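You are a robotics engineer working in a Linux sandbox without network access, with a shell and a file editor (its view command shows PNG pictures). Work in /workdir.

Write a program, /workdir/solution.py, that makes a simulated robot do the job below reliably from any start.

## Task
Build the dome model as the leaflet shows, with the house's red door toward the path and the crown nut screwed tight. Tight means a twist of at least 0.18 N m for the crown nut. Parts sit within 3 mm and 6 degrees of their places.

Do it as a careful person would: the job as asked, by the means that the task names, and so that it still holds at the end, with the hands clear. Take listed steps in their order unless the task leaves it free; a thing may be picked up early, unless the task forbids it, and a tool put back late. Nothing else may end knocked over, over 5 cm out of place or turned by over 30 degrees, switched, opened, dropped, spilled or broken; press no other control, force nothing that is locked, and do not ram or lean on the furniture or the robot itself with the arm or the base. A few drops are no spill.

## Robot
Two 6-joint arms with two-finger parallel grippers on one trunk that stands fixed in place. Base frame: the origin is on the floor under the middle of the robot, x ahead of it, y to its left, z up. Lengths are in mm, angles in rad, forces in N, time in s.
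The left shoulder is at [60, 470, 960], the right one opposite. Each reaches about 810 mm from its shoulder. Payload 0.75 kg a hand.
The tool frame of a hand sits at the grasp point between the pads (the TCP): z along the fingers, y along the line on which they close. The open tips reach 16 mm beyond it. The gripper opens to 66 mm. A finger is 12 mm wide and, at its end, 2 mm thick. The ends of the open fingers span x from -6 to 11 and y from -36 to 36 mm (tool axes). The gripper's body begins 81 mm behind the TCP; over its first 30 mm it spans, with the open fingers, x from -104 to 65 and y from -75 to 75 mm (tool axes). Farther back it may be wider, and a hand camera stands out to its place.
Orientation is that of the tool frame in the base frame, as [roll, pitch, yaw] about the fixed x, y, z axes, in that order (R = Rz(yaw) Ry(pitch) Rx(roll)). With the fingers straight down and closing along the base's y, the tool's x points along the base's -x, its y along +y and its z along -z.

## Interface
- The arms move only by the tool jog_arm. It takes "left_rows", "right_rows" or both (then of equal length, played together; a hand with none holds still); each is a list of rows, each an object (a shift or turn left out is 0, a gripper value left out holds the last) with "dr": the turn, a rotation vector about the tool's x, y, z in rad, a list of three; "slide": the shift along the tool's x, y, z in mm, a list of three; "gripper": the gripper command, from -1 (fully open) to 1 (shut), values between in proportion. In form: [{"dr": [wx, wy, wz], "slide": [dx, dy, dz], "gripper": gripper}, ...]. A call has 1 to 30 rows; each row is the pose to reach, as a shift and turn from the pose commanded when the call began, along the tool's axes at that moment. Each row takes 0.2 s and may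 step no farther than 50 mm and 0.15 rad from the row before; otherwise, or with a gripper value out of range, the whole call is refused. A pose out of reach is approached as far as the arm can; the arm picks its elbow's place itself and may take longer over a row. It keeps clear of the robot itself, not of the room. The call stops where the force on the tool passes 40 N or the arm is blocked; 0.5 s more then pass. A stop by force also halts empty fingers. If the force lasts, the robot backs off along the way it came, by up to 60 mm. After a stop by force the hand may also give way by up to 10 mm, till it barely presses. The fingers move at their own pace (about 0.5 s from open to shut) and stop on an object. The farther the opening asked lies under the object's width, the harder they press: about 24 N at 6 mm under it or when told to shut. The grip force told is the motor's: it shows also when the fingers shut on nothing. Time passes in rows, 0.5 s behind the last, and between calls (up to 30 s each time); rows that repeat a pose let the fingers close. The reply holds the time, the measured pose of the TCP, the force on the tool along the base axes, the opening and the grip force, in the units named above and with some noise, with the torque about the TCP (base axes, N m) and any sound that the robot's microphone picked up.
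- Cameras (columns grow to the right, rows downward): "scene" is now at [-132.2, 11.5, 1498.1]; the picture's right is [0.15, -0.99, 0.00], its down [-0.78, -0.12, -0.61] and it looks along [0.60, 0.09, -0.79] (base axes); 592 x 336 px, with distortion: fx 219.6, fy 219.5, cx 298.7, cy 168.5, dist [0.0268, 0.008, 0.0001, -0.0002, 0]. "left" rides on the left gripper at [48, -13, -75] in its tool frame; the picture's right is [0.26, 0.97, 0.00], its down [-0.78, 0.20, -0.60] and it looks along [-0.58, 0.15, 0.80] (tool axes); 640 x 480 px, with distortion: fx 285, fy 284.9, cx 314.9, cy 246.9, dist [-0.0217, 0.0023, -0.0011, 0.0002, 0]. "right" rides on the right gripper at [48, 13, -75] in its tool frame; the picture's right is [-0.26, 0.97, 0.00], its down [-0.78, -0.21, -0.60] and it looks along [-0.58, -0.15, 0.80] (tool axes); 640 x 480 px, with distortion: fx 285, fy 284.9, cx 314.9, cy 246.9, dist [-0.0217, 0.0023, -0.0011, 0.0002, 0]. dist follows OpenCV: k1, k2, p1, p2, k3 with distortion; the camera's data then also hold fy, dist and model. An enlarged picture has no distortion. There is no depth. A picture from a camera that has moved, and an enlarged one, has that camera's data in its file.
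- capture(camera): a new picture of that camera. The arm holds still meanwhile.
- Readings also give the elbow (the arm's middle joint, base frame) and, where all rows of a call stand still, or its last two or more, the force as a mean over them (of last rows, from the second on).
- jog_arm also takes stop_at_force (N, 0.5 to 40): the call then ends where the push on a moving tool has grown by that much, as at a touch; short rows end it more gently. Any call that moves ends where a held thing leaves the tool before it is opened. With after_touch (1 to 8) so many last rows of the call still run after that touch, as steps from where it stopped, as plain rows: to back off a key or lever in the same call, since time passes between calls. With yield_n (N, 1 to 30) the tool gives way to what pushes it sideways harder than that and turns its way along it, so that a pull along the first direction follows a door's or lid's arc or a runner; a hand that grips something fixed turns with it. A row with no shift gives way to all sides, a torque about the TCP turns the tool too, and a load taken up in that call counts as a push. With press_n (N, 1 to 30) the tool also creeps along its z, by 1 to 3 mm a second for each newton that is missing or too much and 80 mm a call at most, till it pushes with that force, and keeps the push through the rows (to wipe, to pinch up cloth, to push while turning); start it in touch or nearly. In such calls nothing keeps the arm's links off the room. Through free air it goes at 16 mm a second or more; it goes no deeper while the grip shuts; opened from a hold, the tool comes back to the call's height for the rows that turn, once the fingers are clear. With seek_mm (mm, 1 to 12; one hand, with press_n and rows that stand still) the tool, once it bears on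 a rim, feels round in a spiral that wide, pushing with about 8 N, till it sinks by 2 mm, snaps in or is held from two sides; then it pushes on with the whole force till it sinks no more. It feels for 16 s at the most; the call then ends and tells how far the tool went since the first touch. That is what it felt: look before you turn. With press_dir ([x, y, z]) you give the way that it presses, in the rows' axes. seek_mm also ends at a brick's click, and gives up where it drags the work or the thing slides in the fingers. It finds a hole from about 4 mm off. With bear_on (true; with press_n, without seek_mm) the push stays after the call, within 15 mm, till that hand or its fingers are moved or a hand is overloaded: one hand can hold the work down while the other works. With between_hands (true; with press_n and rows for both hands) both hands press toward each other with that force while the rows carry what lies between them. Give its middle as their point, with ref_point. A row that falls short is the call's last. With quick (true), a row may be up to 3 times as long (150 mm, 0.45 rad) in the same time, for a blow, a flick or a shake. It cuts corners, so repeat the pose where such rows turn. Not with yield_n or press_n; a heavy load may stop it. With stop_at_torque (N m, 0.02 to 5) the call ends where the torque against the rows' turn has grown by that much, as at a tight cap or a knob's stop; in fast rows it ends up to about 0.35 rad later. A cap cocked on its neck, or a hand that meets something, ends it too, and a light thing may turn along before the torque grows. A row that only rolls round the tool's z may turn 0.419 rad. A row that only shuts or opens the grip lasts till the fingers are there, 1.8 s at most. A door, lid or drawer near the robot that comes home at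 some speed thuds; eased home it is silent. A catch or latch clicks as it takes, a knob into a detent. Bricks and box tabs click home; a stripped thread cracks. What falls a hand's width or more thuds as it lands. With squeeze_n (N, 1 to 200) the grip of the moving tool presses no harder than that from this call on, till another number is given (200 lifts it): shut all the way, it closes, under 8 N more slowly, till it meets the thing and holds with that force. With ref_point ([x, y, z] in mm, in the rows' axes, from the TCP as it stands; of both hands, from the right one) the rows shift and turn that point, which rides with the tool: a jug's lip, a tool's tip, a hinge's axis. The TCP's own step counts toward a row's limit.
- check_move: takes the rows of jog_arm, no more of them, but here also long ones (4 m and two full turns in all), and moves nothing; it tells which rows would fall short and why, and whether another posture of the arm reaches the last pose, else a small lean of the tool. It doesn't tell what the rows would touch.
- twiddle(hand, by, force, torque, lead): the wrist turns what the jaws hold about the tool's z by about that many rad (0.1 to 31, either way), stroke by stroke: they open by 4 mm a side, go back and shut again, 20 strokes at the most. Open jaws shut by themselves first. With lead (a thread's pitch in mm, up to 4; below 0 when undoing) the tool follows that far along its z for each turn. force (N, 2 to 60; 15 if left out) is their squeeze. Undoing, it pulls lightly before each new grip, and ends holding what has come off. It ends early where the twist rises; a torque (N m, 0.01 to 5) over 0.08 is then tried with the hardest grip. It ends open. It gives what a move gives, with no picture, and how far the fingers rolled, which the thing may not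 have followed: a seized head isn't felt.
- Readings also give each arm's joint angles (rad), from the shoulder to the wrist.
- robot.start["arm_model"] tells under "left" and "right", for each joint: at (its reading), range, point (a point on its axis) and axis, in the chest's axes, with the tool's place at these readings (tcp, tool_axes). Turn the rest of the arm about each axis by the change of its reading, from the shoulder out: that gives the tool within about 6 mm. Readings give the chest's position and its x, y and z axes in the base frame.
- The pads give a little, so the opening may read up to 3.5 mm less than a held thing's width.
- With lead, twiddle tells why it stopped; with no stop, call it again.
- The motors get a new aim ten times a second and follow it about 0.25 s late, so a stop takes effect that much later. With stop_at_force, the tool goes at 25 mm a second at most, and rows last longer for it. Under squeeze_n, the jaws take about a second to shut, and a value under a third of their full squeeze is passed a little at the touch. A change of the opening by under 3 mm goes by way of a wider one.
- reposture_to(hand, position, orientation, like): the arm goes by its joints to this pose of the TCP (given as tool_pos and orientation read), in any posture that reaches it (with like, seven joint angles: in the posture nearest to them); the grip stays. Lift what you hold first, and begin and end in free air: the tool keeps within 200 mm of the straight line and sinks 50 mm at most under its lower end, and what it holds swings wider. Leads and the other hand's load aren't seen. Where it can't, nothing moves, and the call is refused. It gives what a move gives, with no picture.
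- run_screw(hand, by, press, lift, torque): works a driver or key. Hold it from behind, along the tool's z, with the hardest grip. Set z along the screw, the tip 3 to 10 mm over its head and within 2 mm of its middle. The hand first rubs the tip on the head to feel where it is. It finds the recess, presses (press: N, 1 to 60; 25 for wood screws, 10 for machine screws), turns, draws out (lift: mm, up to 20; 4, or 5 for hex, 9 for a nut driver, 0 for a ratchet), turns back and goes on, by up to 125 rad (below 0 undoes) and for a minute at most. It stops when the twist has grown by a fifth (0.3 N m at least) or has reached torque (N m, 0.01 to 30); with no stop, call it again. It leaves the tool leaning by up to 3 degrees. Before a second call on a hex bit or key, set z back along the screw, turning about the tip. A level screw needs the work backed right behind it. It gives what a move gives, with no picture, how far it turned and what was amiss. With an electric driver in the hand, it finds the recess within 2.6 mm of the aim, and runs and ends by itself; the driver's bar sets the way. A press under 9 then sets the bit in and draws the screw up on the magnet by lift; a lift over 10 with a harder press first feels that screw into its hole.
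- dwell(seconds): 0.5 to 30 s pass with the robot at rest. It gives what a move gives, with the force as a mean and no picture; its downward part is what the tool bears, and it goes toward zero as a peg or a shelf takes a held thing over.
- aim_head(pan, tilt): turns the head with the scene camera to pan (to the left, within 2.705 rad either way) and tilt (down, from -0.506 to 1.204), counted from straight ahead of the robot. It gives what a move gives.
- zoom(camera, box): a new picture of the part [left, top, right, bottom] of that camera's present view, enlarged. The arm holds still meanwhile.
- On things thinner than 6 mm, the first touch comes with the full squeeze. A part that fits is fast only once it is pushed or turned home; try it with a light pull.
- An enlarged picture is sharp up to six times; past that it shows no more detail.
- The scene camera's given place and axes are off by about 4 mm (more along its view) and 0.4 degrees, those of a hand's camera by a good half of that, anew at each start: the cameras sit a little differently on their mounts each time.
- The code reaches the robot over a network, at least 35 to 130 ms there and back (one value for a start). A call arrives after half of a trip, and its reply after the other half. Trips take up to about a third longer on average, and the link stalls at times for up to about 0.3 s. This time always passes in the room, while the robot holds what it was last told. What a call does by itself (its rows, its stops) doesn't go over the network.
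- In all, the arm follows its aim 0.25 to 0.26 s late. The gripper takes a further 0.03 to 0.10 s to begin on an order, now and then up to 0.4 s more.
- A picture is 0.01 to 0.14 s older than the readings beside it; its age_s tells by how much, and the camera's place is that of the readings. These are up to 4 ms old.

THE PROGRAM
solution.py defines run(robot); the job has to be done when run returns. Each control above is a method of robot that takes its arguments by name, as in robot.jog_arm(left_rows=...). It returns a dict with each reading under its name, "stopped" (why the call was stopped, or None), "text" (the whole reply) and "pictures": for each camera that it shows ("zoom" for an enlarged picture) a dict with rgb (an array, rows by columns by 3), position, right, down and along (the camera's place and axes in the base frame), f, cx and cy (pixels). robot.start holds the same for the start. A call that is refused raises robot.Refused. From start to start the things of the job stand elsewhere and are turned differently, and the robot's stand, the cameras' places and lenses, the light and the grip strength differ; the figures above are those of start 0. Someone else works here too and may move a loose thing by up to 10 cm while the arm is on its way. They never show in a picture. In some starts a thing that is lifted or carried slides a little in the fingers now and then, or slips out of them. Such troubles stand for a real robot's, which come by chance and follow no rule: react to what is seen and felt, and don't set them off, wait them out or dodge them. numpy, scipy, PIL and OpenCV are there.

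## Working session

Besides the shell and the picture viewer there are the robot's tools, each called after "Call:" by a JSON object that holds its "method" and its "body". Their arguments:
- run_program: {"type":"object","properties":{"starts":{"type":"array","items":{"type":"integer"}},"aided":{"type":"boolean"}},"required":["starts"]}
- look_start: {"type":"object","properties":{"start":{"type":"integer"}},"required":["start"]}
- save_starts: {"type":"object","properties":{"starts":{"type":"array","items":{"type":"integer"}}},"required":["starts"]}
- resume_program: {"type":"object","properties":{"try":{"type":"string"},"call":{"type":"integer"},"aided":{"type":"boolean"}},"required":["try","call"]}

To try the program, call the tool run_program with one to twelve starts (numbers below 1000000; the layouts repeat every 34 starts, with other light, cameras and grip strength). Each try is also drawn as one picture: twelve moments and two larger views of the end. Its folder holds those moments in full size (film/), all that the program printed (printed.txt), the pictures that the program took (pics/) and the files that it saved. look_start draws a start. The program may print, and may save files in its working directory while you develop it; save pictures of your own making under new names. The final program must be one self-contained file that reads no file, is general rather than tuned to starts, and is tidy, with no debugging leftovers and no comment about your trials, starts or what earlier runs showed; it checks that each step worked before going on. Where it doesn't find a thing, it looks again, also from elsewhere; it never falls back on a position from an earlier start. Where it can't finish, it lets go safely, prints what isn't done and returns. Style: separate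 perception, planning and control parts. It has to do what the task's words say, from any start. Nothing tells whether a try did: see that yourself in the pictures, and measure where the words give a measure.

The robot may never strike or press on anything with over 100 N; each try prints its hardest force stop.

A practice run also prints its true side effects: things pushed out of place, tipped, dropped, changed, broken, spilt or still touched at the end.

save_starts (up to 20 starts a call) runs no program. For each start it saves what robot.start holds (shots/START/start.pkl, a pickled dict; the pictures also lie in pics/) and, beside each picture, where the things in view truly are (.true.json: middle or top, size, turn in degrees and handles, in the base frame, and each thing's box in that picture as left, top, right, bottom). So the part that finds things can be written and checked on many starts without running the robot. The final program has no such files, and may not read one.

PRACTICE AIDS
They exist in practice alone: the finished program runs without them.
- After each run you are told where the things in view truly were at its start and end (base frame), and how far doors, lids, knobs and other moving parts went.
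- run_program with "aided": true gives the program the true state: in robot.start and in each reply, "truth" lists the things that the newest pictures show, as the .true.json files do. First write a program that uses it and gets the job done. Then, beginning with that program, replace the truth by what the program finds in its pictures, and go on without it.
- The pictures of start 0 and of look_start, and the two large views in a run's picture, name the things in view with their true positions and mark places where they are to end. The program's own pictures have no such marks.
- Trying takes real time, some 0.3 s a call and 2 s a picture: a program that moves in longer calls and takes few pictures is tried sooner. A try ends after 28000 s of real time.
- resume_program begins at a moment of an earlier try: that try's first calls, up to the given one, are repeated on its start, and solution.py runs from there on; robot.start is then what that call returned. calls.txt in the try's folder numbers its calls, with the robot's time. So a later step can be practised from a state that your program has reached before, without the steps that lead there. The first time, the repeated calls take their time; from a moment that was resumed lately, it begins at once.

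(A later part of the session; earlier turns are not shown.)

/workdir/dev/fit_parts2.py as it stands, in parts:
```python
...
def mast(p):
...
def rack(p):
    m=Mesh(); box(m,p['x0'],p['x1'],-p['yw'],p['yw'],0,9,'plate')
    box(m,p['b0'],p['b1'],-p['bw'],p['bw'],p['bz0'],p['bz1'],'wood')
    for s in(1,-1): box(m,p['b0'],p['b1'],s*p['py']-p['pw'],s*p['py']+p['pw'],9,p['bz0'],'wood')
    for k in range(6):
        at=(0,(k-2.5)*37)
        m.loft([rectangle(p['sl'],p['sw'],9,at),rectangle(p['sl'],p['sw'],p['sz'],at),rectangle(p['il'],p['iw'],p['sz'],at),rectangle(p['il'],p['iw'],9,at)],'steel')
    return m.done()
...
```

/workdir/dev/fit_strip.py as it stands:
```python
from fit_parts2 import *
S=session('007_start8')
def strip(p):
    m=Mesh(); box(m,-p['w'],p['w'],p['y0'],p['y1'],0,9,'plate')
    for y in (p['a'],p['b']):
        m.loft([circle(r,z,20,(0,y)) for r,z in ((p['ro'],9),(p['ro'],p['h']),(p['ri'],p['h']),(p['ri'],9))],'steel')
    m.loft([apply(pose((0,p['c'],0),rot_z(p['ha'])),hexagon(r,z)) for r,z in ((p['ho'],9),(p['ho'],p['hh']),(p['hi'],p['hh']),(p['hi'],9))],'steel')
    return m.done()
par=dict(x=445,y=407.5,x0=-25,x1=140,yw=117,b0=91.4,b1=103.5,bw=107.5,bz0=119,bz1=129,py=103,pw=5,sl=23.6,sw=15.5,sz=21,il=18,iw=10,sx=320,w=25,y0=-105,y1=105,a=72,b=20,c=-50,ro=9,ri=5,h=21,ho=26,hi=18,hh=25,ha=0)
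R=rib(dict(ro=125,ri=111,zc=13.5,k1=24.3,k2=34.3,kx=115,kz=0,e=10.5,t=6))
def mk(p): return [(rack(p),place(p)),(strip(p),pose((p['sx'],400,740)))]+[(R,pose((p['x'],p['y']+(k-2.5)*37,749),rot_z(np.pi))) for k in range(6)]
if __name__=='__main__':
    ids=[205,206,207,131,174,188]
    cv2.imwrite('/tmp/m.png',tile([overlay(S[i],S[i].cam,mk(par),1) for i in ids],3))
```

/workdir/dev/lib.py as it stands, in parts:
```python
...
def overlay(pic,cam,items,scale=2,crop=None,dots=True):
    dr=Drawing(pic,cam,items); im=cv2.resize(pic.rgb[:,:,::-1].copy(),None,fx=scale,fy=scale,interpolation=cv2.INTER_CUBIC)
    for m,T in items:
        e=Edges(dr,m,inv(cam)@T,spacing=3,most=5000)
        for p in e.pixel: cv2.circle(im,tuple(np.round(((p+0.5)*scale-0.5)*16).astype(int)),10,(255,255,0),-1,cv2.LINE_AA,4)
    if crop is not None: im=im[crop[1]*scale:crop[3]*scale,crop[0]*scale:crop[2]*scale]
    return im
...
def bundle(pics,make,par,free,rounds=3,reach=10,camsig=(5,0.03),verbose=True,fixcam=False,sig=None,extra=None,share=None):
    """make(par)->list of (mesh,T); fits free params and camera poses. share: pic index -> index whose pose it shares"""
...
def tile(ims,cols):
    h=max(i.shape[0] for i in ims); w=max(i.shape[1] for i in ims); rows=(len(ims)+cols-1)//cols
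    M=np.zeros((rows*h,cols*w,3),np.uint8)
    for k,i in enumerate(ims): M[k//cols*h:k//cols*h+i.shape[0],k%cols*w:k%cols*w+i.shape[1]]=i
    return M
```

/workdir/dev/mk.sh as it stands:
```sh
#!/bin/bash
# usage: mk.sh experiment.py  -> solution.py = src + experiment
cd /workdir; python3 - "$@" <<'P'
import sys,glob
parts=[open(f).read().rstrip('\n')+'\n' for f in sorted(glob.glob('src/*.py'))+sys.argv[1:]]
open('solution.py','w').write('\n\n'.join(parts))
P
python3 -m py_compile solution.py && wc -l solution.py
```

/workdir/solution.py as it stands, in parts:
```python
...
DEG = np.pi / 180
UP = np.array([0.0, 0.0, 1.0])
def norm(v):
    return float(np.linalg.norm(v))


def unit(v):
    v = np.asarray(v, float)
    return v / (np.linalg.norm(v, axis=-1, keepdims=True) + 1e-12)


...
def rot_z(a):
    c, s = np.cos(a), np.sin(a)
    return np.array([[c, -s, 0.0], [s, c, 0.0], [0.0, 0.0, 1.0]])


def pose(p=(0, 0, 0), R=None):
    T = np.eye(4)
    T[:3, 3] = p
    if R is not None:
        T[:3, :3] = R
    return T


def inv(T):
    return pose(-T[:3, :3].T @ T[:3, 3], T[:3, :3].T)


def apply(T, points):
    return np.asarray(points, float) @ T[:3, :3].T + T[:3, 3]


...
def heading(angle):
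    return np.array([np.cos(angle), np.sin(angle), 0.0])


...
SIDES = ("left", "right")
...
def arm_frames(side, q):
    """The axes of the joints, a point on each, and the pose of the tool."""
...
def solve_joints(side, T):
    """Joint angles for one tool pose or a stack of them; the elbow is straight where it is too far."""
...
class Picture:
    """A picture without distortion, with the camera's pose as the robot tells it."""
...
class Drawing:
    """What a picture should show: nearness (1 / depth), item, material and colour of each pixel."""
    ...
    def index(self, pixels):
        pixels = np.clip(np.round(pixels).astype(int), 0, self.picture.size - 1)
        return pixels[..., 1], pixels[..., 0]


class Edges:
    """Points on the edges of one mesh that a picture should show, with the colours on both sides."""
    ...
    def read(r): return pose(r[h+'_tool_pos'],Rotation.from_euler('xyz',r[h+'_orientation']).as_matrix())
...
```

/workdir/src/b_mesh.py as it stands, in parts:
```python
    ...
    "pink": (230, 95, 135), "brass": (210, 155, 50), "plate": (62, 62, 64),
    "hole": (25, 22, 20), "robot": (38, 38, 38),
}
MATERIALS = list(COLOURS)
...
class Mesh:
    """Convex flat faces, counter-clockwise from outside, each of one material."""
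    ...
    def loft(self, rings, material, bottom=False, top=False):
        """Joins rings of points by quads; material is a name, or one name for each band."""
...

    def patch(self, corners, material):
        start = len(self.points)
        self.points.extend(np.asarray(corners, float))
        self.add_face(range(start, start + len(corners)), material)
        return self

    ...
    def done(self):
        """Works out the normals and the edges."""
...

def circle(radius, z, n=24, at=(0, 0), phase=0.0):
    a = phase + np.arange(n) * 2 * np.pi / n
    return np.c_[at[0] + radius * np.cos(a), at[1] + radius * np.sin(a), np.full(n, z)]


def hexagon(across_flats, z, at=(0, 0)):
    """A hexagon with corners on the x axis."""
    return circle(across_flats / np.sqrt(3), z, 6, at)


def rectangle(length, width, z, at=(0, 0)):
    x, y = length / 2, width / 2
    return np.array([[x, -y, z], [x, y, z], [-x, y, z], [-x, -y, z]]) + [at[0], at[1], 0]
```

View /tmp/m.png

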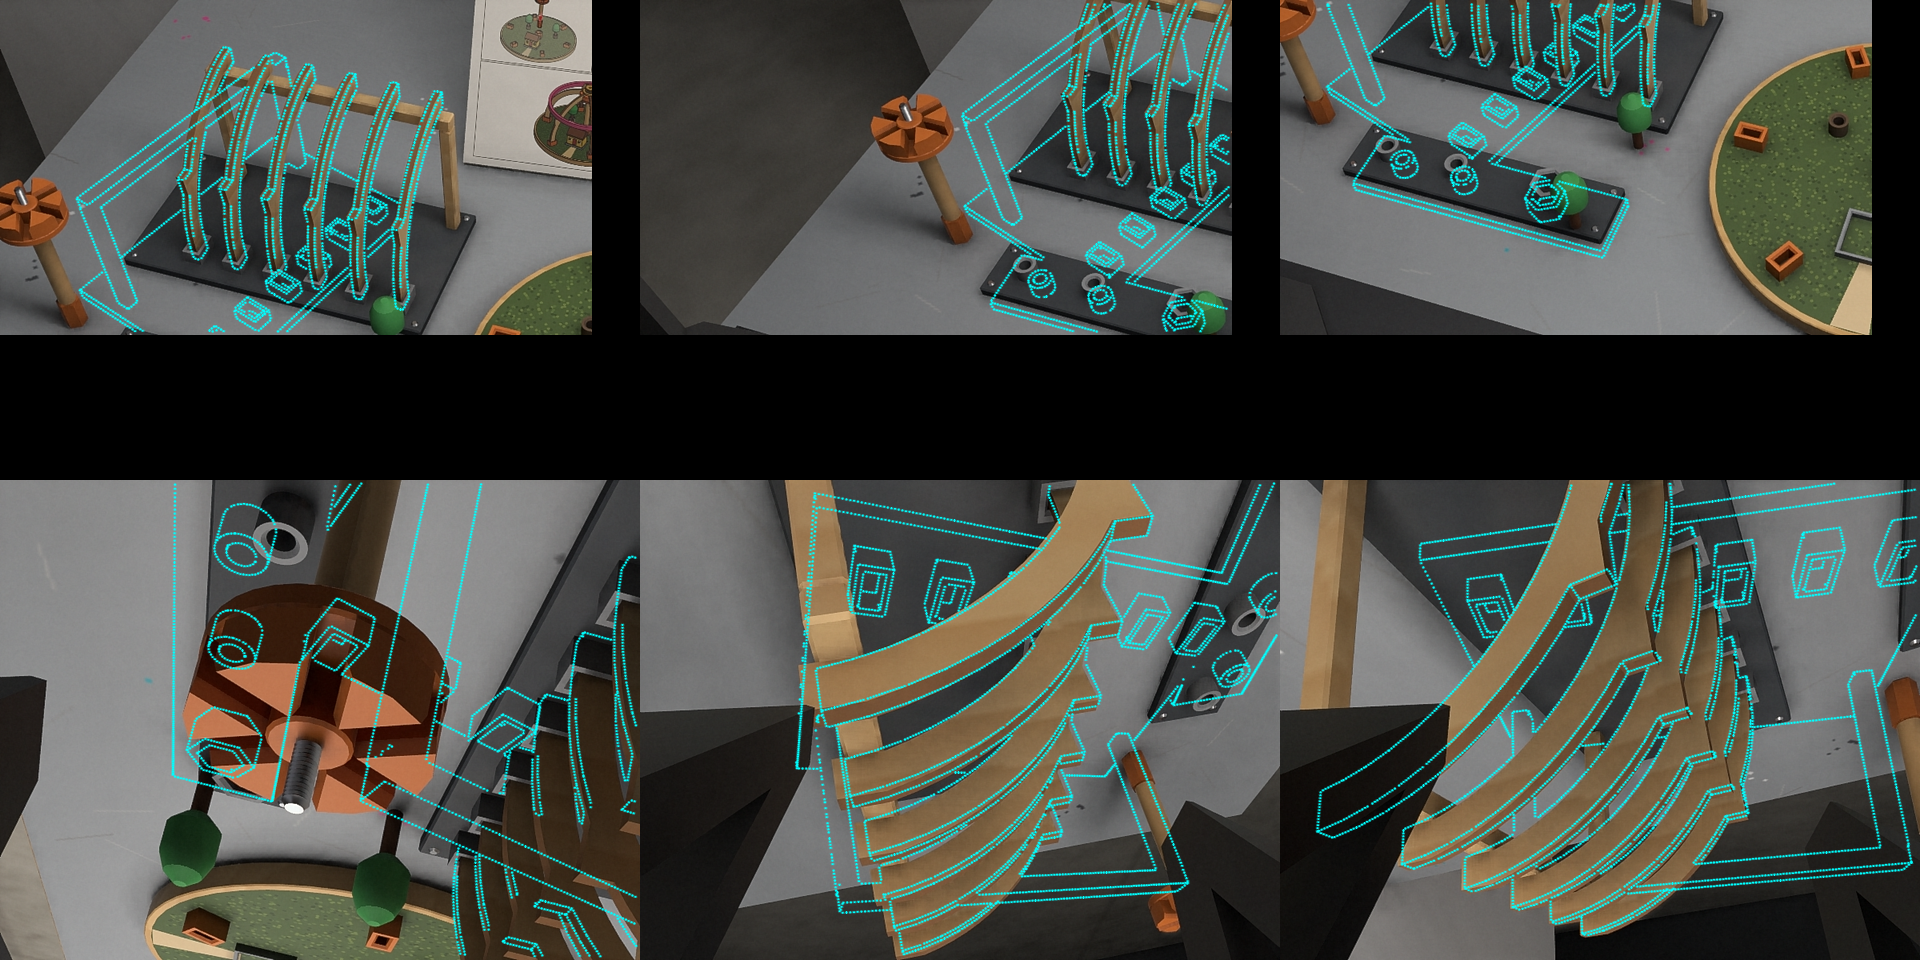

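```bash
cd /workdir/dev; sed -i "s/p\['a'\],p\['b'\]/p['ya'],p['yb']/; s/sx=320,w=25,y0=-105,y1=105,a=72,b=20,c=-50/sx=325,w=23,y0=-100,y1=112,ya=85,yb=28,c=-42/" fit_strip.py; cat >> fit_strip.py <<'E'
    pics=[S[i] for i in ids+[168,178,184,193,197,203,150,155,159]]
    par=bundle(pics,mk,par,['x0','x1','yw','b0','b1','bw','bz0','bz1','py','pw','sl','sw','sz','il','iw','sx','w','y0','y1','ya','yb','c','ro','ri','h','ho','hi','hh','ha'],rounds=5,reach=16,camsig=(2,0.006),sig=dict(ha=.2,x1=15))
    cv2.imwrite('/tmp/m.png',tile([overlay(S[i],S[i].cam,mk(par),1) for i in ids],3))
E
python3 fit_strip.py
```

```text
round 0 n 25709 w 0.373 rms 0.501
round 1 n 25726 w 0.438 rms 0.476
round 2 n 25703 w 0.44 rms 0.477
round 3 n 25692 w 0.441 rms 0.474
round 4 n 25663 w 0.442 rms 0.472
x0=-24.76(0.02), x1=128.68(0.23), yw=116.96(0.03), b0=91.30(0.04), b1=103.35(0.04), bw=107.30(0.09), bz0=119.45(0.06), bz1=129.52(0.05), py=102.51(0.04), pw=4.23(0.03), sl=23.52(0.04), sw=15.52(0.03), sz=20.13(0.03), il=18.20(0.06), iw=10.25(0.05), sx=330.73(0.05), w=24.43(0.03), y0=-100.01(0.06), y1=118.57(0.18), ya=89.59(0.12), yb=29.73(0.09), c=-40.69(0.19), ro=8.87(0.05), ri=4.67(0.07), h=20.47(0.09), ho=6.06(0.35), hi=7.00(0.39), hh=28.96(1.00), ha=0.05(0.10)
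```

View /tmp/m.png

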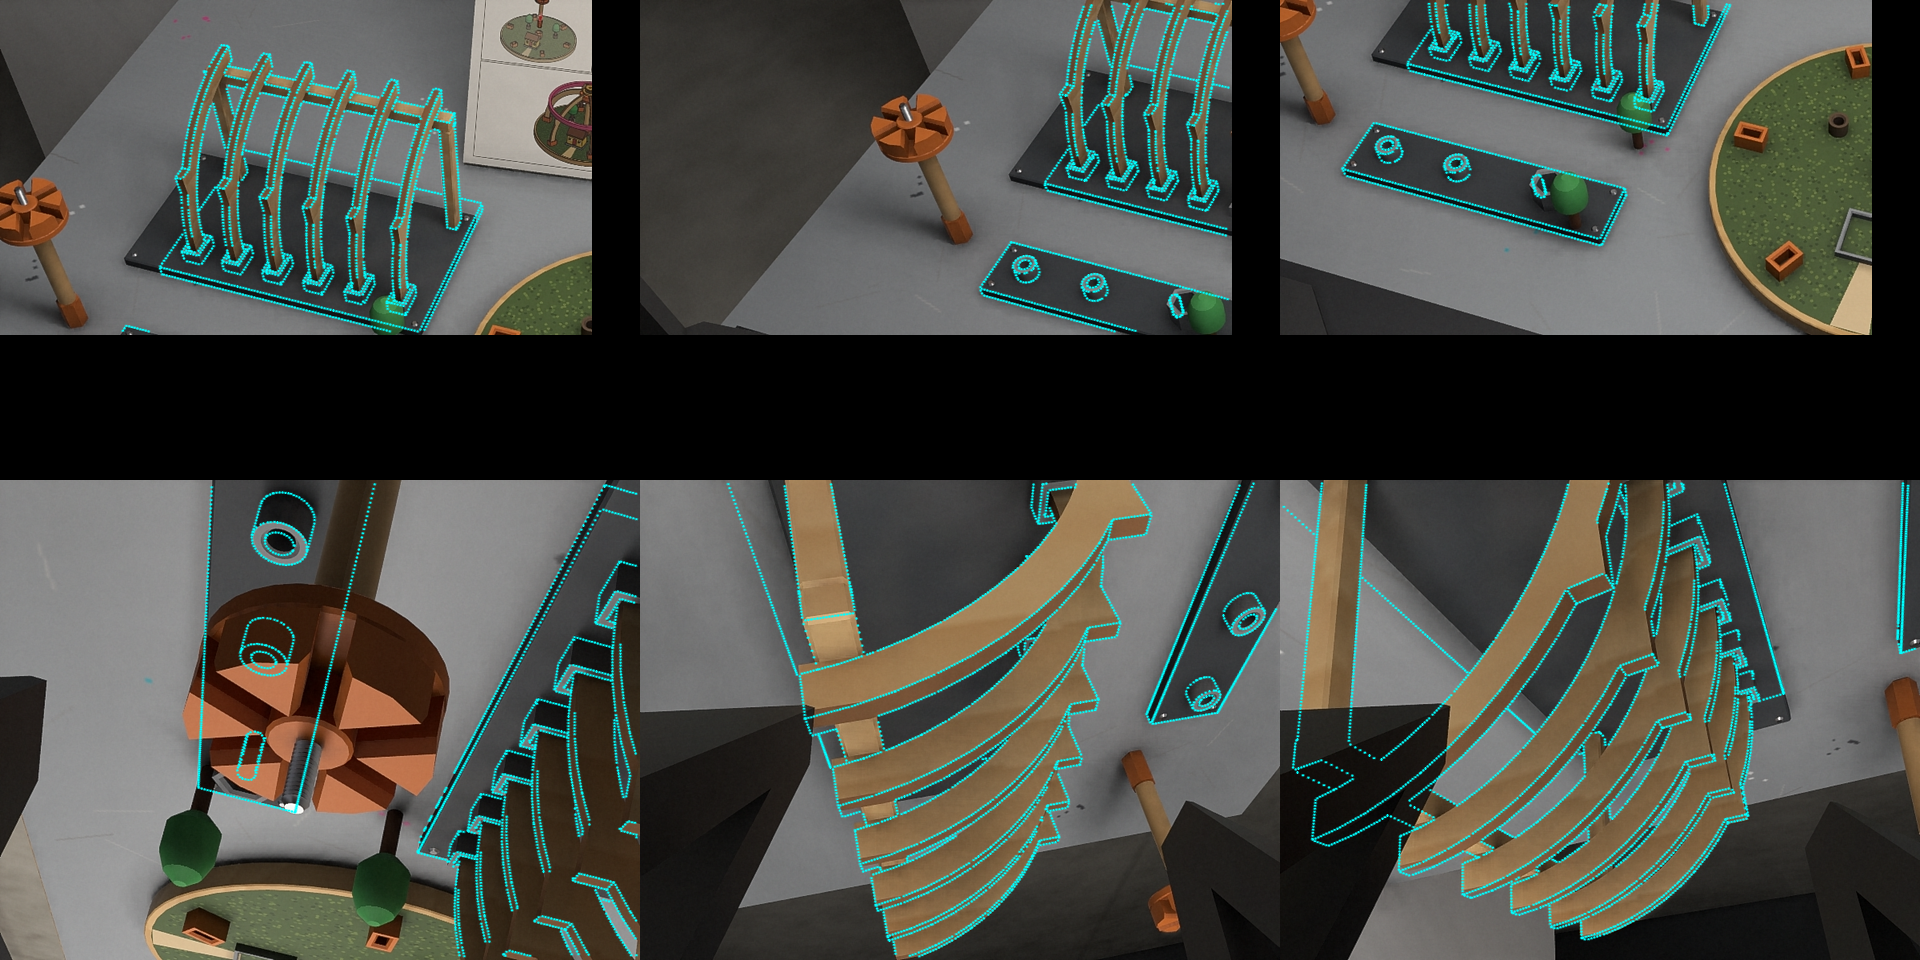

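```bash
cd /workdir/dev; sed -i "s/box(m,p\['x0'\],p\['x1'\],-p\['yw'\],p\['yw'\],0,9,'plate')/box(m,p['x0'],p['x1'],-p['yw'],p.get('yv',p['yw']),0,9,'plate')/" fit_parts2.py; sed -i "s/x1=140,yw=117/x1=112,yv=152,yw=117/; s/sx=325,w=23,y0=-100,y1=112,ya=85,yb=28,c=-42/sx=330.7,w=24.4,y0=-100,y1=118.6,ya=89.6,yb=29.7,c=-45/; s/\['x0','x1','yw'/['x0','x1','yv','yw'/; s/,'ho','hi','hh','ha'\],rounds=5,reach=16/],rounds=4,reach=10/" fit_strip.py; python3 fit_strip.py; python3 - <<'E'
import json,glob
for k in range(20):
    t=json.load(open(f'/workdir/shots/{k}/pics/000_scene.true.json'))['things']
    d={}
    for o in t: d.setdefault(o['name'],[]).append(o)
    b=d['round turf base'][0]['centre']
    print(k,b[:2],' '.join(f"{n.split()[-1]}:{[ (int(o['centre'][0]),int(o['centre'][1]),int(o['foot_top_z'][0]-740),int(o['yaw'])) for o in v]}" for n,v in d.items() if 'rib' not in n and 'base' not in n), [int(c-a) for c,a in zip(d['plywood rib'][0]['centre'],b)][:2])
E
```

```text
round 0 n 25938 w 0.358 rms 0.535
round 1 n 25907 w 0.433 rms 0.5
round 2 n 25915 w 0.44 rms 0.493
round 3 n 25874 w 0.449 rms 0.488
x0=-24.80(0.02), x1=112.21(0.06), yv=150.68(0.08), yw=116.95(0.03), b0=91.23(0.04), b1=103.25(0.05), bw=107.21(0.09), bz0=119.54(0.06), bz1=129.62(0.05), py=102.55(0.04), pw=4.28(0.03), sl=23.52(0.04), sw=15.50(0.03), sz=20.17(0.03), il=18.16(0.06), iw=10.23(0.05), sx=330.73(0.05), w=24.41(0.03), y0=-100.02(0.06), y1=118.61(0.17), ya=89.59(0.12), yb=29.65(0.10), c=-48.36(0.16), ro=8.85(0.05), ri=4.59(0.08), h=20.51(0.09)
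0 [570.0, 0.0] tree:[(502, 181, 0, -121), (603, 513, 0, 85)] mast:[(469, 480, 0, 108)] house:[(403, -230, 0, -11)] roof:[(550, -217, 0, -73)] hoop:[(595, -395, 0, -1)] nut:[(412, -369, 0, 69)] [75, 400]
1 [570.0, 0.0] tree:[(391, 259, 0, -31), (535, 518, 0, 168)] mast:[(517, 233, 0, -49)] house:[(495, -509, 0, 96)] roof:[(406, -518, 0, 58)] hoop:[(602, -295, 0, -7)] nut:[(409, -329, 0, 42)] [75, 400]
2 [470.0, 100.0] tree:[(283, 246, 0, 31), (429, 395, 0, -177)] mast:[(319, 463, 0, 158)] house:[(295, -238, 0, -138)] roof:[(363, -99, 0, 18)] hoop:[(530, -322, 0, 123)] nut:[(310, -322, 0, 171)] [75, 400]
3 [570.0, 0.0] tree:[(545, 293, 0, 172), (549, 194, 0, -164)] mast:[(636, 521, 0, 146)] house:[(486, -495, 0, 4)] roof:[(414, -268, 0, 119)] hoop:[(588, -303, 0, -90)] nut:[(416, -402, 0, -17)] [75, 400]
4 [520.0, 0.0] tree:[(340, 159, 0, 7), (339, 276, 0, -22)] mast:[(477, 198, 0, -114)] house:[(334, -3, 0, 93)] roof:[(397, -245, 0, 163)] hoop:[(576, -272, 0, 91)] nut:[(432, -486, 0, -178)] [75, 400]
5 [520.0, 0.0] tree:[(572, 441, 9, 168), (332, 101, 0, 92)] mast:[(411, 485, 0, 35)] house:[(433, -502, 0, -29)] roof:[(332, -267, 0, 162)] hoop:[(509, -297, 0, -95)] nut:[(536, -473, 0, 107)] [75, 400]
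6 [520.0, 0.0] tree:[(338, 407, 0, 168), (485, 425, 0, -177)] mast:[(360, 285, 0, -54)] house:[(626, -207, 0, -109)] roof:[(374, -434, 0, -179)] hoop:[(603, -416, 0, 103)] nut:[(419, -345, 0, 178)] [75, 400]
7 [570.0, 0.0] tree:[(478, 498, 0, -71), (639, 446, 9, -174)] mast:[(412, 332, 0, 57)] house:[(424, -233, 0, -49)] roof:[(529, -529, 0, -139)] hoop:[(643, -333, 0, -82)] nut:[(426, -390, 0, 75)] [75, 400]
8 [420.0, 100.0] tree:[(403, 308, 0, -65), (311, 322, 9, -115)] mast:[(353, 566, 0, 150)] house:[(359, -291, 0, 33)] roof:[(333, -127, 0, 17)] hoop:[(555, -284, 0, 77)] nut:[(525, -104, 0, 13)] leaflet:[(744, 128, 0, -83)] [75, 400]
9 [520.0, -50.0] tree:[(346, 279, 0, 123), (337, 43, 0, -68)] mast:[(402, 433, 0, -100)] house:[(376, -569, 0, -15)] roof:[(367, -427, 0, -74)] hoop:[(582, -397, 0, 101)] nut:[(373, -315, 0, -39)] [75, 400]
10 [420.0, 50.0] tree:[(269, 292, 0, -17), (275, 567, 0, -24)] mast:[(383, 518, 0, 121)] house:[(261, -177, 0, 58)] roof:[(386, -446, 0, -54)] hoop:[(468, -249, 0, -180)] nut:[(512, -422, 0, 54)] leaflet:[(698, 148, 0, -86)] [75, 400]
11 [570.0, 0.0] tree:[(420, 312, 0, -5), (391, 62, 0, -46)] mast:[(471, 509, 0, 4)] house:[(487, -338, 0, -85)] roof:[(448, -426, 0, 26)] hoop:[(653, -285, 0, -95)] nut:[(463, -216, 0, -82)] [75, 400]
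12 [470.0, 50.0] tree:[(281, 32, 0, -131), (300, 270, 0, -85)] mast:[(370, 271, 9, 39)] house:[(312, -249, 0, -169)] roof:[(316, -442, 0, 114)] hoop:[(580, -323, 0, -172)] nut:[(397, -145, 0, -78)] [75, 400]
13 [470.0, 0.0] tree:[(290, 287, 0, -145), (419, 458, 0, 156)] mast:[(340, 213, 0, 137)] house:[(289, -279, 0, 82)] roof:[(282, -126, 0, -92)] hoop:[(482, -320, 0, 87)] nut:[(347, -480, 0, 78)] [75, 400]
14 [520.0, 50.0] tree:[(408, 562, 0, 139), (582, 554, 0, 63)] mast:[(342, 356, 0, 175)] house:[(347, -194, 0, 80)] roof:[(465, -430, 0, 27)] hoop:[(541, -246, 0, -89)] nut:[(333, -325, 0, 143)] [75, 400]
15 [520.0, -50.0] tree:[(476, 252, 0, -122), (356, 271, 0, -57)] mast:[(393, 158, 0, -39)] house:[(346, -523, 0, -110)] roof:[(464, -328, 0, -8)] hoop:[(626, -385, 0, -86)] nut:[(352, -321, 0, -125)] [75, 400]
16 [470.0, 50.0] tree:[(295, 395, 0, -179), (480, 497, 9, -121)] mast:[(402, 387, 9, 25)] house:[(329, -137, 0, -28)] roof:[(345, -303, 0, -176)] hoop:[(542, -348, 0, 99)] nut:[(346, -469, 0, 163)] [75, 400]
17 [520.0, -50.0] tree:[(364, 399, 0, 180), (453, 313, 9, 28)] mast:[(379, 145, 0, -69)] house:[(409, -249, 0, 86)] roof:[(395, -333, 0, -96)] hoop:[(643, -434, 0, -72)] nut:[(404, -402, 0, 59)] [75, 400]
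18 [470.0, -50.0] tree:[(446, 315, 0, 41), (437, 135, 0, 160)] mast:[(515, 432, 0, 85)] house:[(359, -234, 0, 86)] roof:[(280, -132, 0, -6)] hoop:[(549, -417, 0, -79)] nut:[(338, -441, 0, 114)] [75, 400]
19 [470.0, -100.0] tree:[(539, 339, 9, 91), (324, 389, 0, -128)] mast:[(414, 396, 0, 71)] house:[(320, -434, 0, 29)] roof:[(335, -533, 0, -172)] hoop:[(535, -437, 0, -111)] nut:[(324, -348, 0, -127)] [75, 400]
```

```bash
cd /workdir; python3 - <<'E'
import cv2,numpy as np
ims=[]
for k in (0,1,2,3,5,7,10,13,17):
    im=cv2.imread(f'shots/{k}/pics/000_scene.png')[30:250,150:500]
    ims.append(cv2.resize(im,None,fx=1.8,fy=1.8,interpolation=cv2.INTER_CUBIC))
cv2.imwrite('/tmp/m1.png',np.vstack([np.hstack(ims[i:i+3]) for i in(0,3,6)]))
E
```

```text
(no output)
```

View /tmp/m1.png

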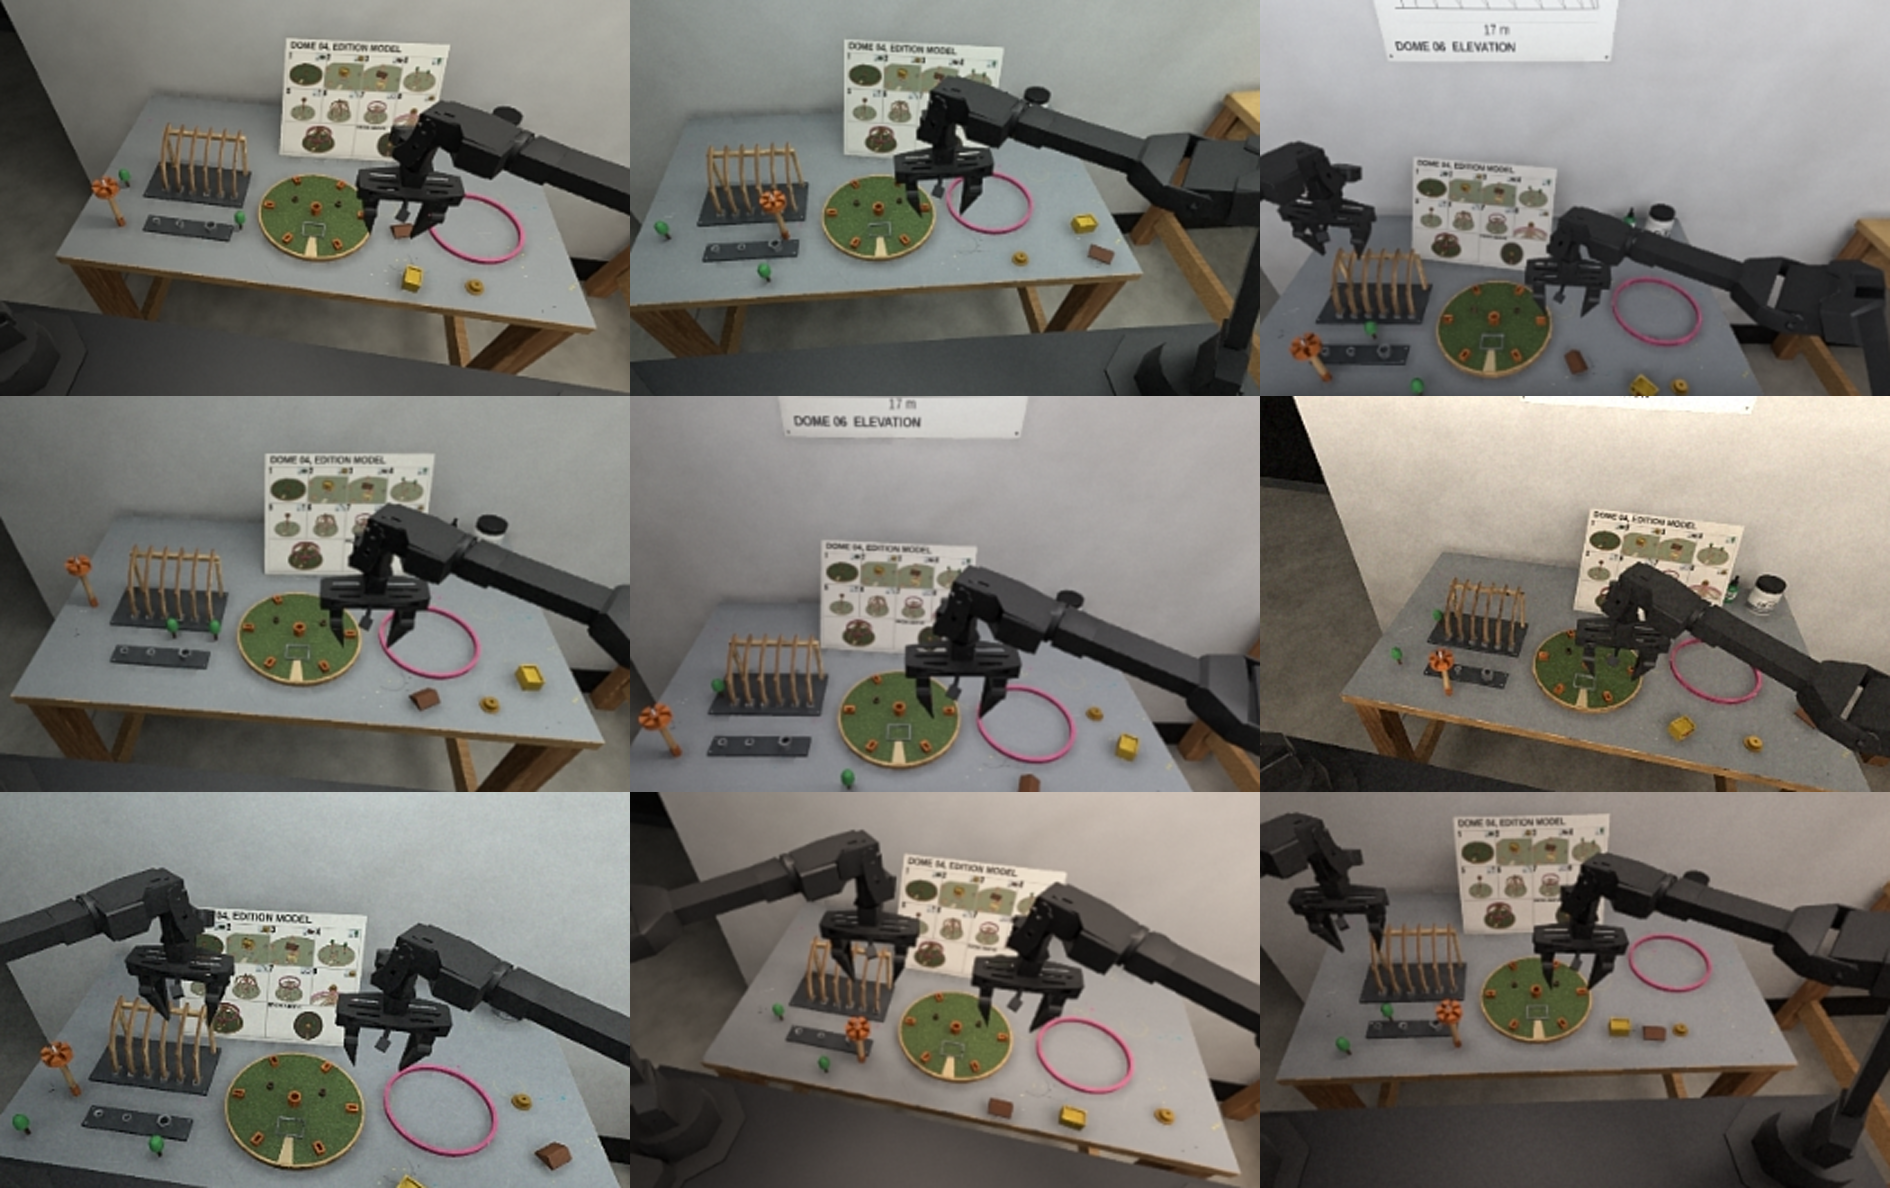

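```bash
cd /workdir
python3 - <<'E'
s=open('src/b_mesh.py').read()
s=s.replace('''"hole": (25, 22, 20), "robot": (38, 38, 38),''','''"hole": (25, 22, 20), "robot": (38, 38, 38), "finger": (38, 38, 38),''')
s=s.replace('''    def patch(self''','''    def box(self, low, high, material):
        size, at = np.subtract(high, low), np.add(high, low) / 2
        return self.loft([rectangle(size[0], size[1], z, at) for z in (low[2], high[2])], material, True, True)

    def lathe(self, profile, material, n=24, at=(0, 0), bottom=False, top=False):
        """Turns a list of (radius, height) about the vertical."""
        return self.loft([circle(r, z, n, at) for r, z in profile], material, bottom, top)

    def socket(self, outer, inner, floor, top, material, T=np.eye(4)):
        """A wall between two outlines, which are functions of the height."""
        return self.loft([apply(T, ring) for ring in (outer(floor), outer(top), inner(top), inner(floor))], material)

    def patch(self''')
s=s.replace('''def circle(radius''','''def surface_points(mesh, spacing):
    """Points all over the faces of a mesh, about so far apart."""
    points = [mesh.points]
    for a, b in mesh.points[mesh.edges[mesh.sharp]]:
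        points.append(np.linspace(a, b, int(norm(b - a) / spacing * 1.5) + 2))
    for face in mesh.faces:
        corners = mesh.points[face]
        for b, c in zip(corners[1:], corners[2:]):
            n = int(max(norm(b - corners[0]), norm(c - corners[0]), norm(c - b)) / spacing) + 1
            i, j = np.triu_indices(n + 1)
            points.append(corners[0] + np.outer(i / n, b - corners[0]) + np.outer(1 - j / n, c - corners[0]))
    points = np.concatenate(points)
    return points[np.unique(np.floor(points / spacing + 0.37), axis=0, return_index=True)[1]]


def circle(radius''',1)
open('src/b_mesh.py','w').write(s)
E
cat > src/c_shapes.py <<'E'
# The model's measures. Heights of the base count from the table, those of a part from its underside.
TURF, BASE_RADIUS, PLATE = 18.0, 145.0, 9.0
FRAME_AT, TREE_AT = (-62.0, 0.0), ((33.0, 56.0), (33.0, -56.0))
RIB_RADIUS, RIB_INNER, RIB_OUTER, RIB_CENTRE = 118.0, 111.0, 125.0, 13.5
RIB_TURNS = np.arange(30, 360, 60) * DEG
RACK_PITCH = 37.0


def base_mesh():
    """The round base; its path points along -x."""
    mesh = Mesh().lathe([(BASE_RADIUS, 0), (BASE_RADIUS, TURF), (140, TURF)], "wood", 72, top="turf")
    mesh.socket(lambda z: hexagon(24.8, z), lambda z: hexagon(16.6, z), TURF, 42, "orange")
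    for turn in RIB_TURNS:
        mesh.socket(lambda z: rectangle(23, 15, z), lambda z: rectangle(15, 7, z), TURF, 32, "orange",
                    pose(RIB_RADIUS * heading(turn), rot_z(turn)))
    for at in TREE_AT:
        mesh.lathe([(8, TURF), (8, 30.5), (4.3, 30.5), (4.3, TURF)], "bark", 20, at)
    mesh.socket(lambda z: rectangle(41, 53, z, FRAME_AT), lambda z: rectangle(35, 47, z, FRAME_AT), TURF, 23.5, "steel")
    z = TURF + 0.3
    return mesh.patch([[-82.5, 7.6, z], [-139, 14, z], [-139, -14, z], [-82.5, -7.6, z]], "sand").done()


def rack_mesh():
    """The rack for the ribs; their feet stand along its y axis and their tops point along +x."""
    mesh = Mesh().box((-24.8, -117, 0), (112.2, 150.7, PLATE), "plate")
    mesh.box((91.3, -107.2, 119.5), (103.3, 107.2, 129.6), "wood")
    for y in (-102.5, 102.5):
        mesh.box((91.3, y - 4.3, PLATE), (103.3, y + 4.3, 119.5), "wood")
    for k in range(6):
        mesh.socket(lambda z: rectangle(23.5, 15.5, z), lambda z: rectangle(18.2, 10.2, z), PLATE, 20.2, "steel",
                    pose((0, (k - 2.5) * RACK_PITCH, 0)))
    return mesh.done()


def strip_mesh():
    """The holder strip before the rack."""
    mesh = Mesh().box((-24.4, -109.3, 0), (24.4, 109.3, PLATE), "plate")
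    for y in (80.3, 20.3):
        mesh.lathe([(8.9, PLATE), (8.9, 20.5), (4.6, 20.5), (4.6, PLATE)], "steel", 16, (0, y))
    return mesh.socket(lambda z: hexagon(26, z), lambda z: hexagon(18, z), PLATE, 25, "steel", pose((0, -57, 0))).done()


def house_mesh():
    """The house; its door is on the side that faces -y."""
    rings = [rectangle(46, 34, 0), rectangle(46, 34, 32), rectangle(38.6, 26.6, 32), rectangle(38.6, 26.6, 24)]
    mesh = Mesh().loft(rings, "yellow", True, True)
    return mesh.done()


def roof_mesh():
    def gable(x):
        return [[x, -20, 6.5], [x, 20, 6.5], [x, 20, 11], [x, 1, 26], [x, -1, 26], [x, -20, 11]]
    mesh = Mesh().loft([gable(-25), gable(25)], "tile", True, True)
    return mesh.loft([rectangle(38, 26, 0), rectangle(38, 26, 6.5)], "tile", True).done()


def tree_mesh():
    profile = [(4, 0), (4, 26), (9, 26), (13, 32.5), (13, 46.5), (9.3, 55.3), (3, 61)]
    return Mesh().lathe(profile, ["bark"] + ["leaf"] * 5, 20, bottom=True, top=True).done()


def mast_mesh():
    """The mast; the wedges between the slots of its hub stand over the corners of its foot."""
    def wedge(gap, z):
        half = 30 * DEG - np.arcsin(gap / 26.7)
        return np.array([[2 * gap, 0, z]] + [26.7 * heading(a) + z * UP for a in np.linspace(-half, half, 4)])
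    mesh = Mesh().loft([hexagon(13, 0), hexagon(16, 3), hexagon(16, 27.5)], "orange", True, True)
    mesh.lathe([(6.9, 27.5), (6.9, 118)], "wood", 20)
    mesh.lathe([(27, 118), (27, 122)], "orange", 36, bottom=True, top=True)
    mesh.lathe([(9.5, 122), (9.5, 135)], "orange", 20, top=True)
    mesh.lathe([(3, 135), (3, 149.5), (2, 151)], "steel", 12, top=True)
    for k in range(6):
        T = pose(R=rot_z(k * 60 * DEG))
        mesh.loft([apply(T, wedge(*at)) for at in ((3.3, 122), (3.3, 131), (5.1, 135.5))], "orange", top=True)
    return mesh.done()


def rib_point(radius, angle):
    """A point in the plane of a rib, whose origin is under its foot and whose x points away from the mast."""
    return np.array([radius * np.cos(angle) - RIB_RADIUS, 0.0, RIB_CENTRE + radius * np.sin(angle)])


def rib_mesh():
    knob, ledge = 24.3 * DEG, 34.3 * DEG
    cuts = [(np.array([-7.0, 0, 0]), np.array([7.0, 0, 0]))]
    cuts += [(rib_point(RIB_INNER, a), rib_point(RIB_OUTER, a)) for a in np.linspace(0, knob, 6)]
    cuts.append((rib_point(RIB_INNER, (knob + ledge) / 2), np.array([-3.0, 0, rib_point(RIB_OUTER, ledge)[2]])))
    cuts += [(rib_point(RIB_INNER, a), rib_point(RIB_OUTER, b))
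             for a, b in np.linspace((ledge, ledge), np.arccos([10.5 / RIB_INNER, 10.5 / RIB_OUTER]), 11)]
    half = np.array([0, 3.0, 0])
    return Mesh().loft([[o - half, o + half, i + half, i - half] for i, o in cuts], "wood", True, True).done()


def hoop_mesh():
    return Mesh().lathe([(104.7, 0), (112, 0), (112, 12), (104.7, 12), (104.7, 0)], "pink", 72).done()


def nut_mesh():
    profile = [(3.3, 0), (19, 0), (19, 4), (12.9, 4), (12.9, 16), (3.3, 16), (3.3, 0)]
    return Mesh().lathe(profile, ["brass"] * 5 + ["hole"], 30).done()


class Shape:
    """A kind of thing. It looks the same after 1 / symmetry of a turn about z (0: after any turn)."""

    def __init__(self, name, mesh, material, symmetry):
        self.name, self.mesh, self.material, self.symmetry = name, mesh, material, symmetry
        self.cloud = surface_points(mesh, 4.0)
        self.centre = (mesh.points.min(0) + mesh.points.max(0)) / 2
        self.radius = float(np.linalg.norm(mesh.points - self.centre, axis=1).max())


BASE = Shape("base", base_mesh(), "turf", 1)
RACK = Shape("rack", rack_mesh(), "plate", 1)
STRIP = Shape("strip", strip_mesh(), "plate", 1)
HOUSE = Shape("house", house_mesh(), "yellow", 1)
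ROOF = Shape("roof", roof_mesh(), "tile", 2)
TREE = Shape("tree", tree_mesh(), "leaf", 0)
MAST = Shape("mast", mast_mesh(), "orange", 6)
RIB = Shape("rib", rib_mesh(), "wood", 1)
HOOP = Shape("hoop", hoop_mesh(), "pink", 0)
NUT = Shape("nut", nut_mesh(), "brass", 0)


def finger_mesh(sign):
    """One finger in the tool's frame, with its inner tip at y = 0."""
    cuts = ((-78, -15, 22, 8, 26), (-60, -15, 22, 8, 26), (-59, -27, 27, 8, 25.7), (-50, -26.4, 29, 7.2, 25.7),
            (-39, -22.3, 22, 6, 25.7), (-33.8, -20.3, 18.4, 5.5, 23.4), (15.6, -1.85, 8.75, 0.23, 1.08))
    rings = [np.array([[x1, y0, z], [x1, y1, z], [x0, y1, z], [x0, y0, z]], float) for z, x0, x1, y0, y1 in cuts]
    rings = [ring[::sign] * (1, sign, 1) for ring in rings]
    return Mesh().loft(rings, ["robot"] * 5 + ["finger"], True, True).done()


FINGERS = {sign: finger_mesh(sign) for sign in (1, -1)}
PAD = np.array([3.5, 0.0, 12.0])

# Boxes round the rest of a hand, in the tool's frame: rails, body, rear camera with its bracket, wrist.
HAND_BOXES = (((-14, -64, -97), (20, 64, -76)), ((-40, -62, -135), (28, 62, -88)),
              ((-106, -24, -135), (-56, 24, -86)), ((-80, -20, -150), (-30, 20, -105)),
              ((-32, -30, -215), (32, 30, -125)))


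def camera_box(side):
    y = -13 if side == "left" else 13
    return (20, y - 13, -92), (63, y + 13, -61)


def boxes_mesh(boxes):
    mesh = Mesh()
    for low, high in boxes:
        mesh.box(low, high, "robot")
    return mesh.done()


HAND_MESH = boxes_mesh(HAND_BOXES)
CAMERA_MESH = {side: boxes_mesh([camera_box(side)]) for side in ("left", "right")}
LINK_MESH = boxes_mesh([((-32, -36, -20), (32, 36, 325))])
E
cat > dev/lib2.py <<'E'
import sys, json, glob, pickle, os, time
for f in sorted(glob.glob('/workdir/src/*.py')): exec(compile(open(f).read(),f,'exec'))
np.set_printoptions(precision=3, suppress=True, linewidth=190)
def load_data(path):
    d=json.load(open(path[:-4]+'.json')); d['rgb']=cv2.imread(path)[:,:,::-1]; return d
def overlay(pic,cam,items,scale=1,gamma=1,robot=True):
    dr=Drawing(pic,cam,items); im=cv2.resize((255*(pic.rgb[:,:,::-1]/255.)**gamma).astype(np.uint8),None,fx=scale,fy=scale,interpolation=cv2.INTER_CUBIC)
    for m,T in items:
        e=Edges(dr,m,inv(cam)@T,spacing=4,most=5000)
        for p in e.pixel: cv2.circle(im,tuple(np.round(((p+0.5)*scale-0.5)*16).astype(int)),9,(255,255,0),-1,cv2.LINE_AA,4)
    if robot:
        mk=(dr.material[dr.face]>=MATERIALS.index('robot')).astype(np.uint8); mk=cv2.resize(mk,None,fx=scale,fy=scale,interpolation=cv2.INTER_NEAREST)
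        im[cv2.morphologyEx(mk,cv2.MORPH_GRADIENT,np.ones((2,2)))>0]=(0,0,255)
    return im
def tile(ims,cols):
    h=max(i.shape[0] for i in ims); w=max(i.shape[1] for i in ims); rows=(len(ims)+cols-1)//cols
    M=np.zeros((rows*h,cols*w,3),np.uint8)
    for k,i in enumerate(ims): M[k//cols*h:k//cols*h+i.shape[0],k%cols*w:k%cols*w+i.shape[1]]=i
    return M
E
cd dev; cat > chk_body.py <<'E'
from lib2 import *
for s in (BASE,RACK,STRIP,HOUSE,ROOF,TREE,MAST,RIB,HOOP,NUT): print(s.name,len(s.cloud),len(s.mesh.faces))
log=pickle.load(open('/workdir/runs/005_start0/log.pkl','rb'))
fs=sorted(glob.glob('/workdir/runs/005_start0/pics/*.png'))[3:]; k=0; ims=[]
for l in log:
    if 'left_width' in l[2]: last=l[2]
    if l[0] in('zoom','capture'):
        f=fs[k]; k+=1
        if l[1]['camera']!='scene': continue
        p=Picture(load_data(f)); items=[]
        for h in SIDES:
            T=pose(last[h+'_tool_pos'],Rotation.from_euler('xyz',last[h+'_orientation']).as_matrix())
            items+=[(FINGERS[s],T@pose((0,s*last[h+'_width']/2,0))) for s in(1,-1)]+[(HAND_MESH,T),(CAMERA_MESH[h],T)]
            ax,pt,_=arm_frames(h,solve_joints(h,T))
            for a,b in ((1,2),(2,3)):
                z=unit(pt[b]-pt[a]); items.append((LINK_MESH,pose(pt[a],np.c_[np.cross(ax[1],z),ax[1],z])))
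        ims.append(overlay(p,p.told,items,1,0.6))
print(len(ims)); cv2.imwrite('/tmp/m.png',tile(ims[:12],3))
E
time python3 chk_body.py
```

```text
base 6488 368
rack 6629 96
strip 1866 120
house 578 14
roof 485 13
tree 268 122
mast 1264 184
rib 573 74
hoop 1738 288
nut 279 180
8
real	0m1.237s
user	0m1.148s
sys	0m0.114s
```

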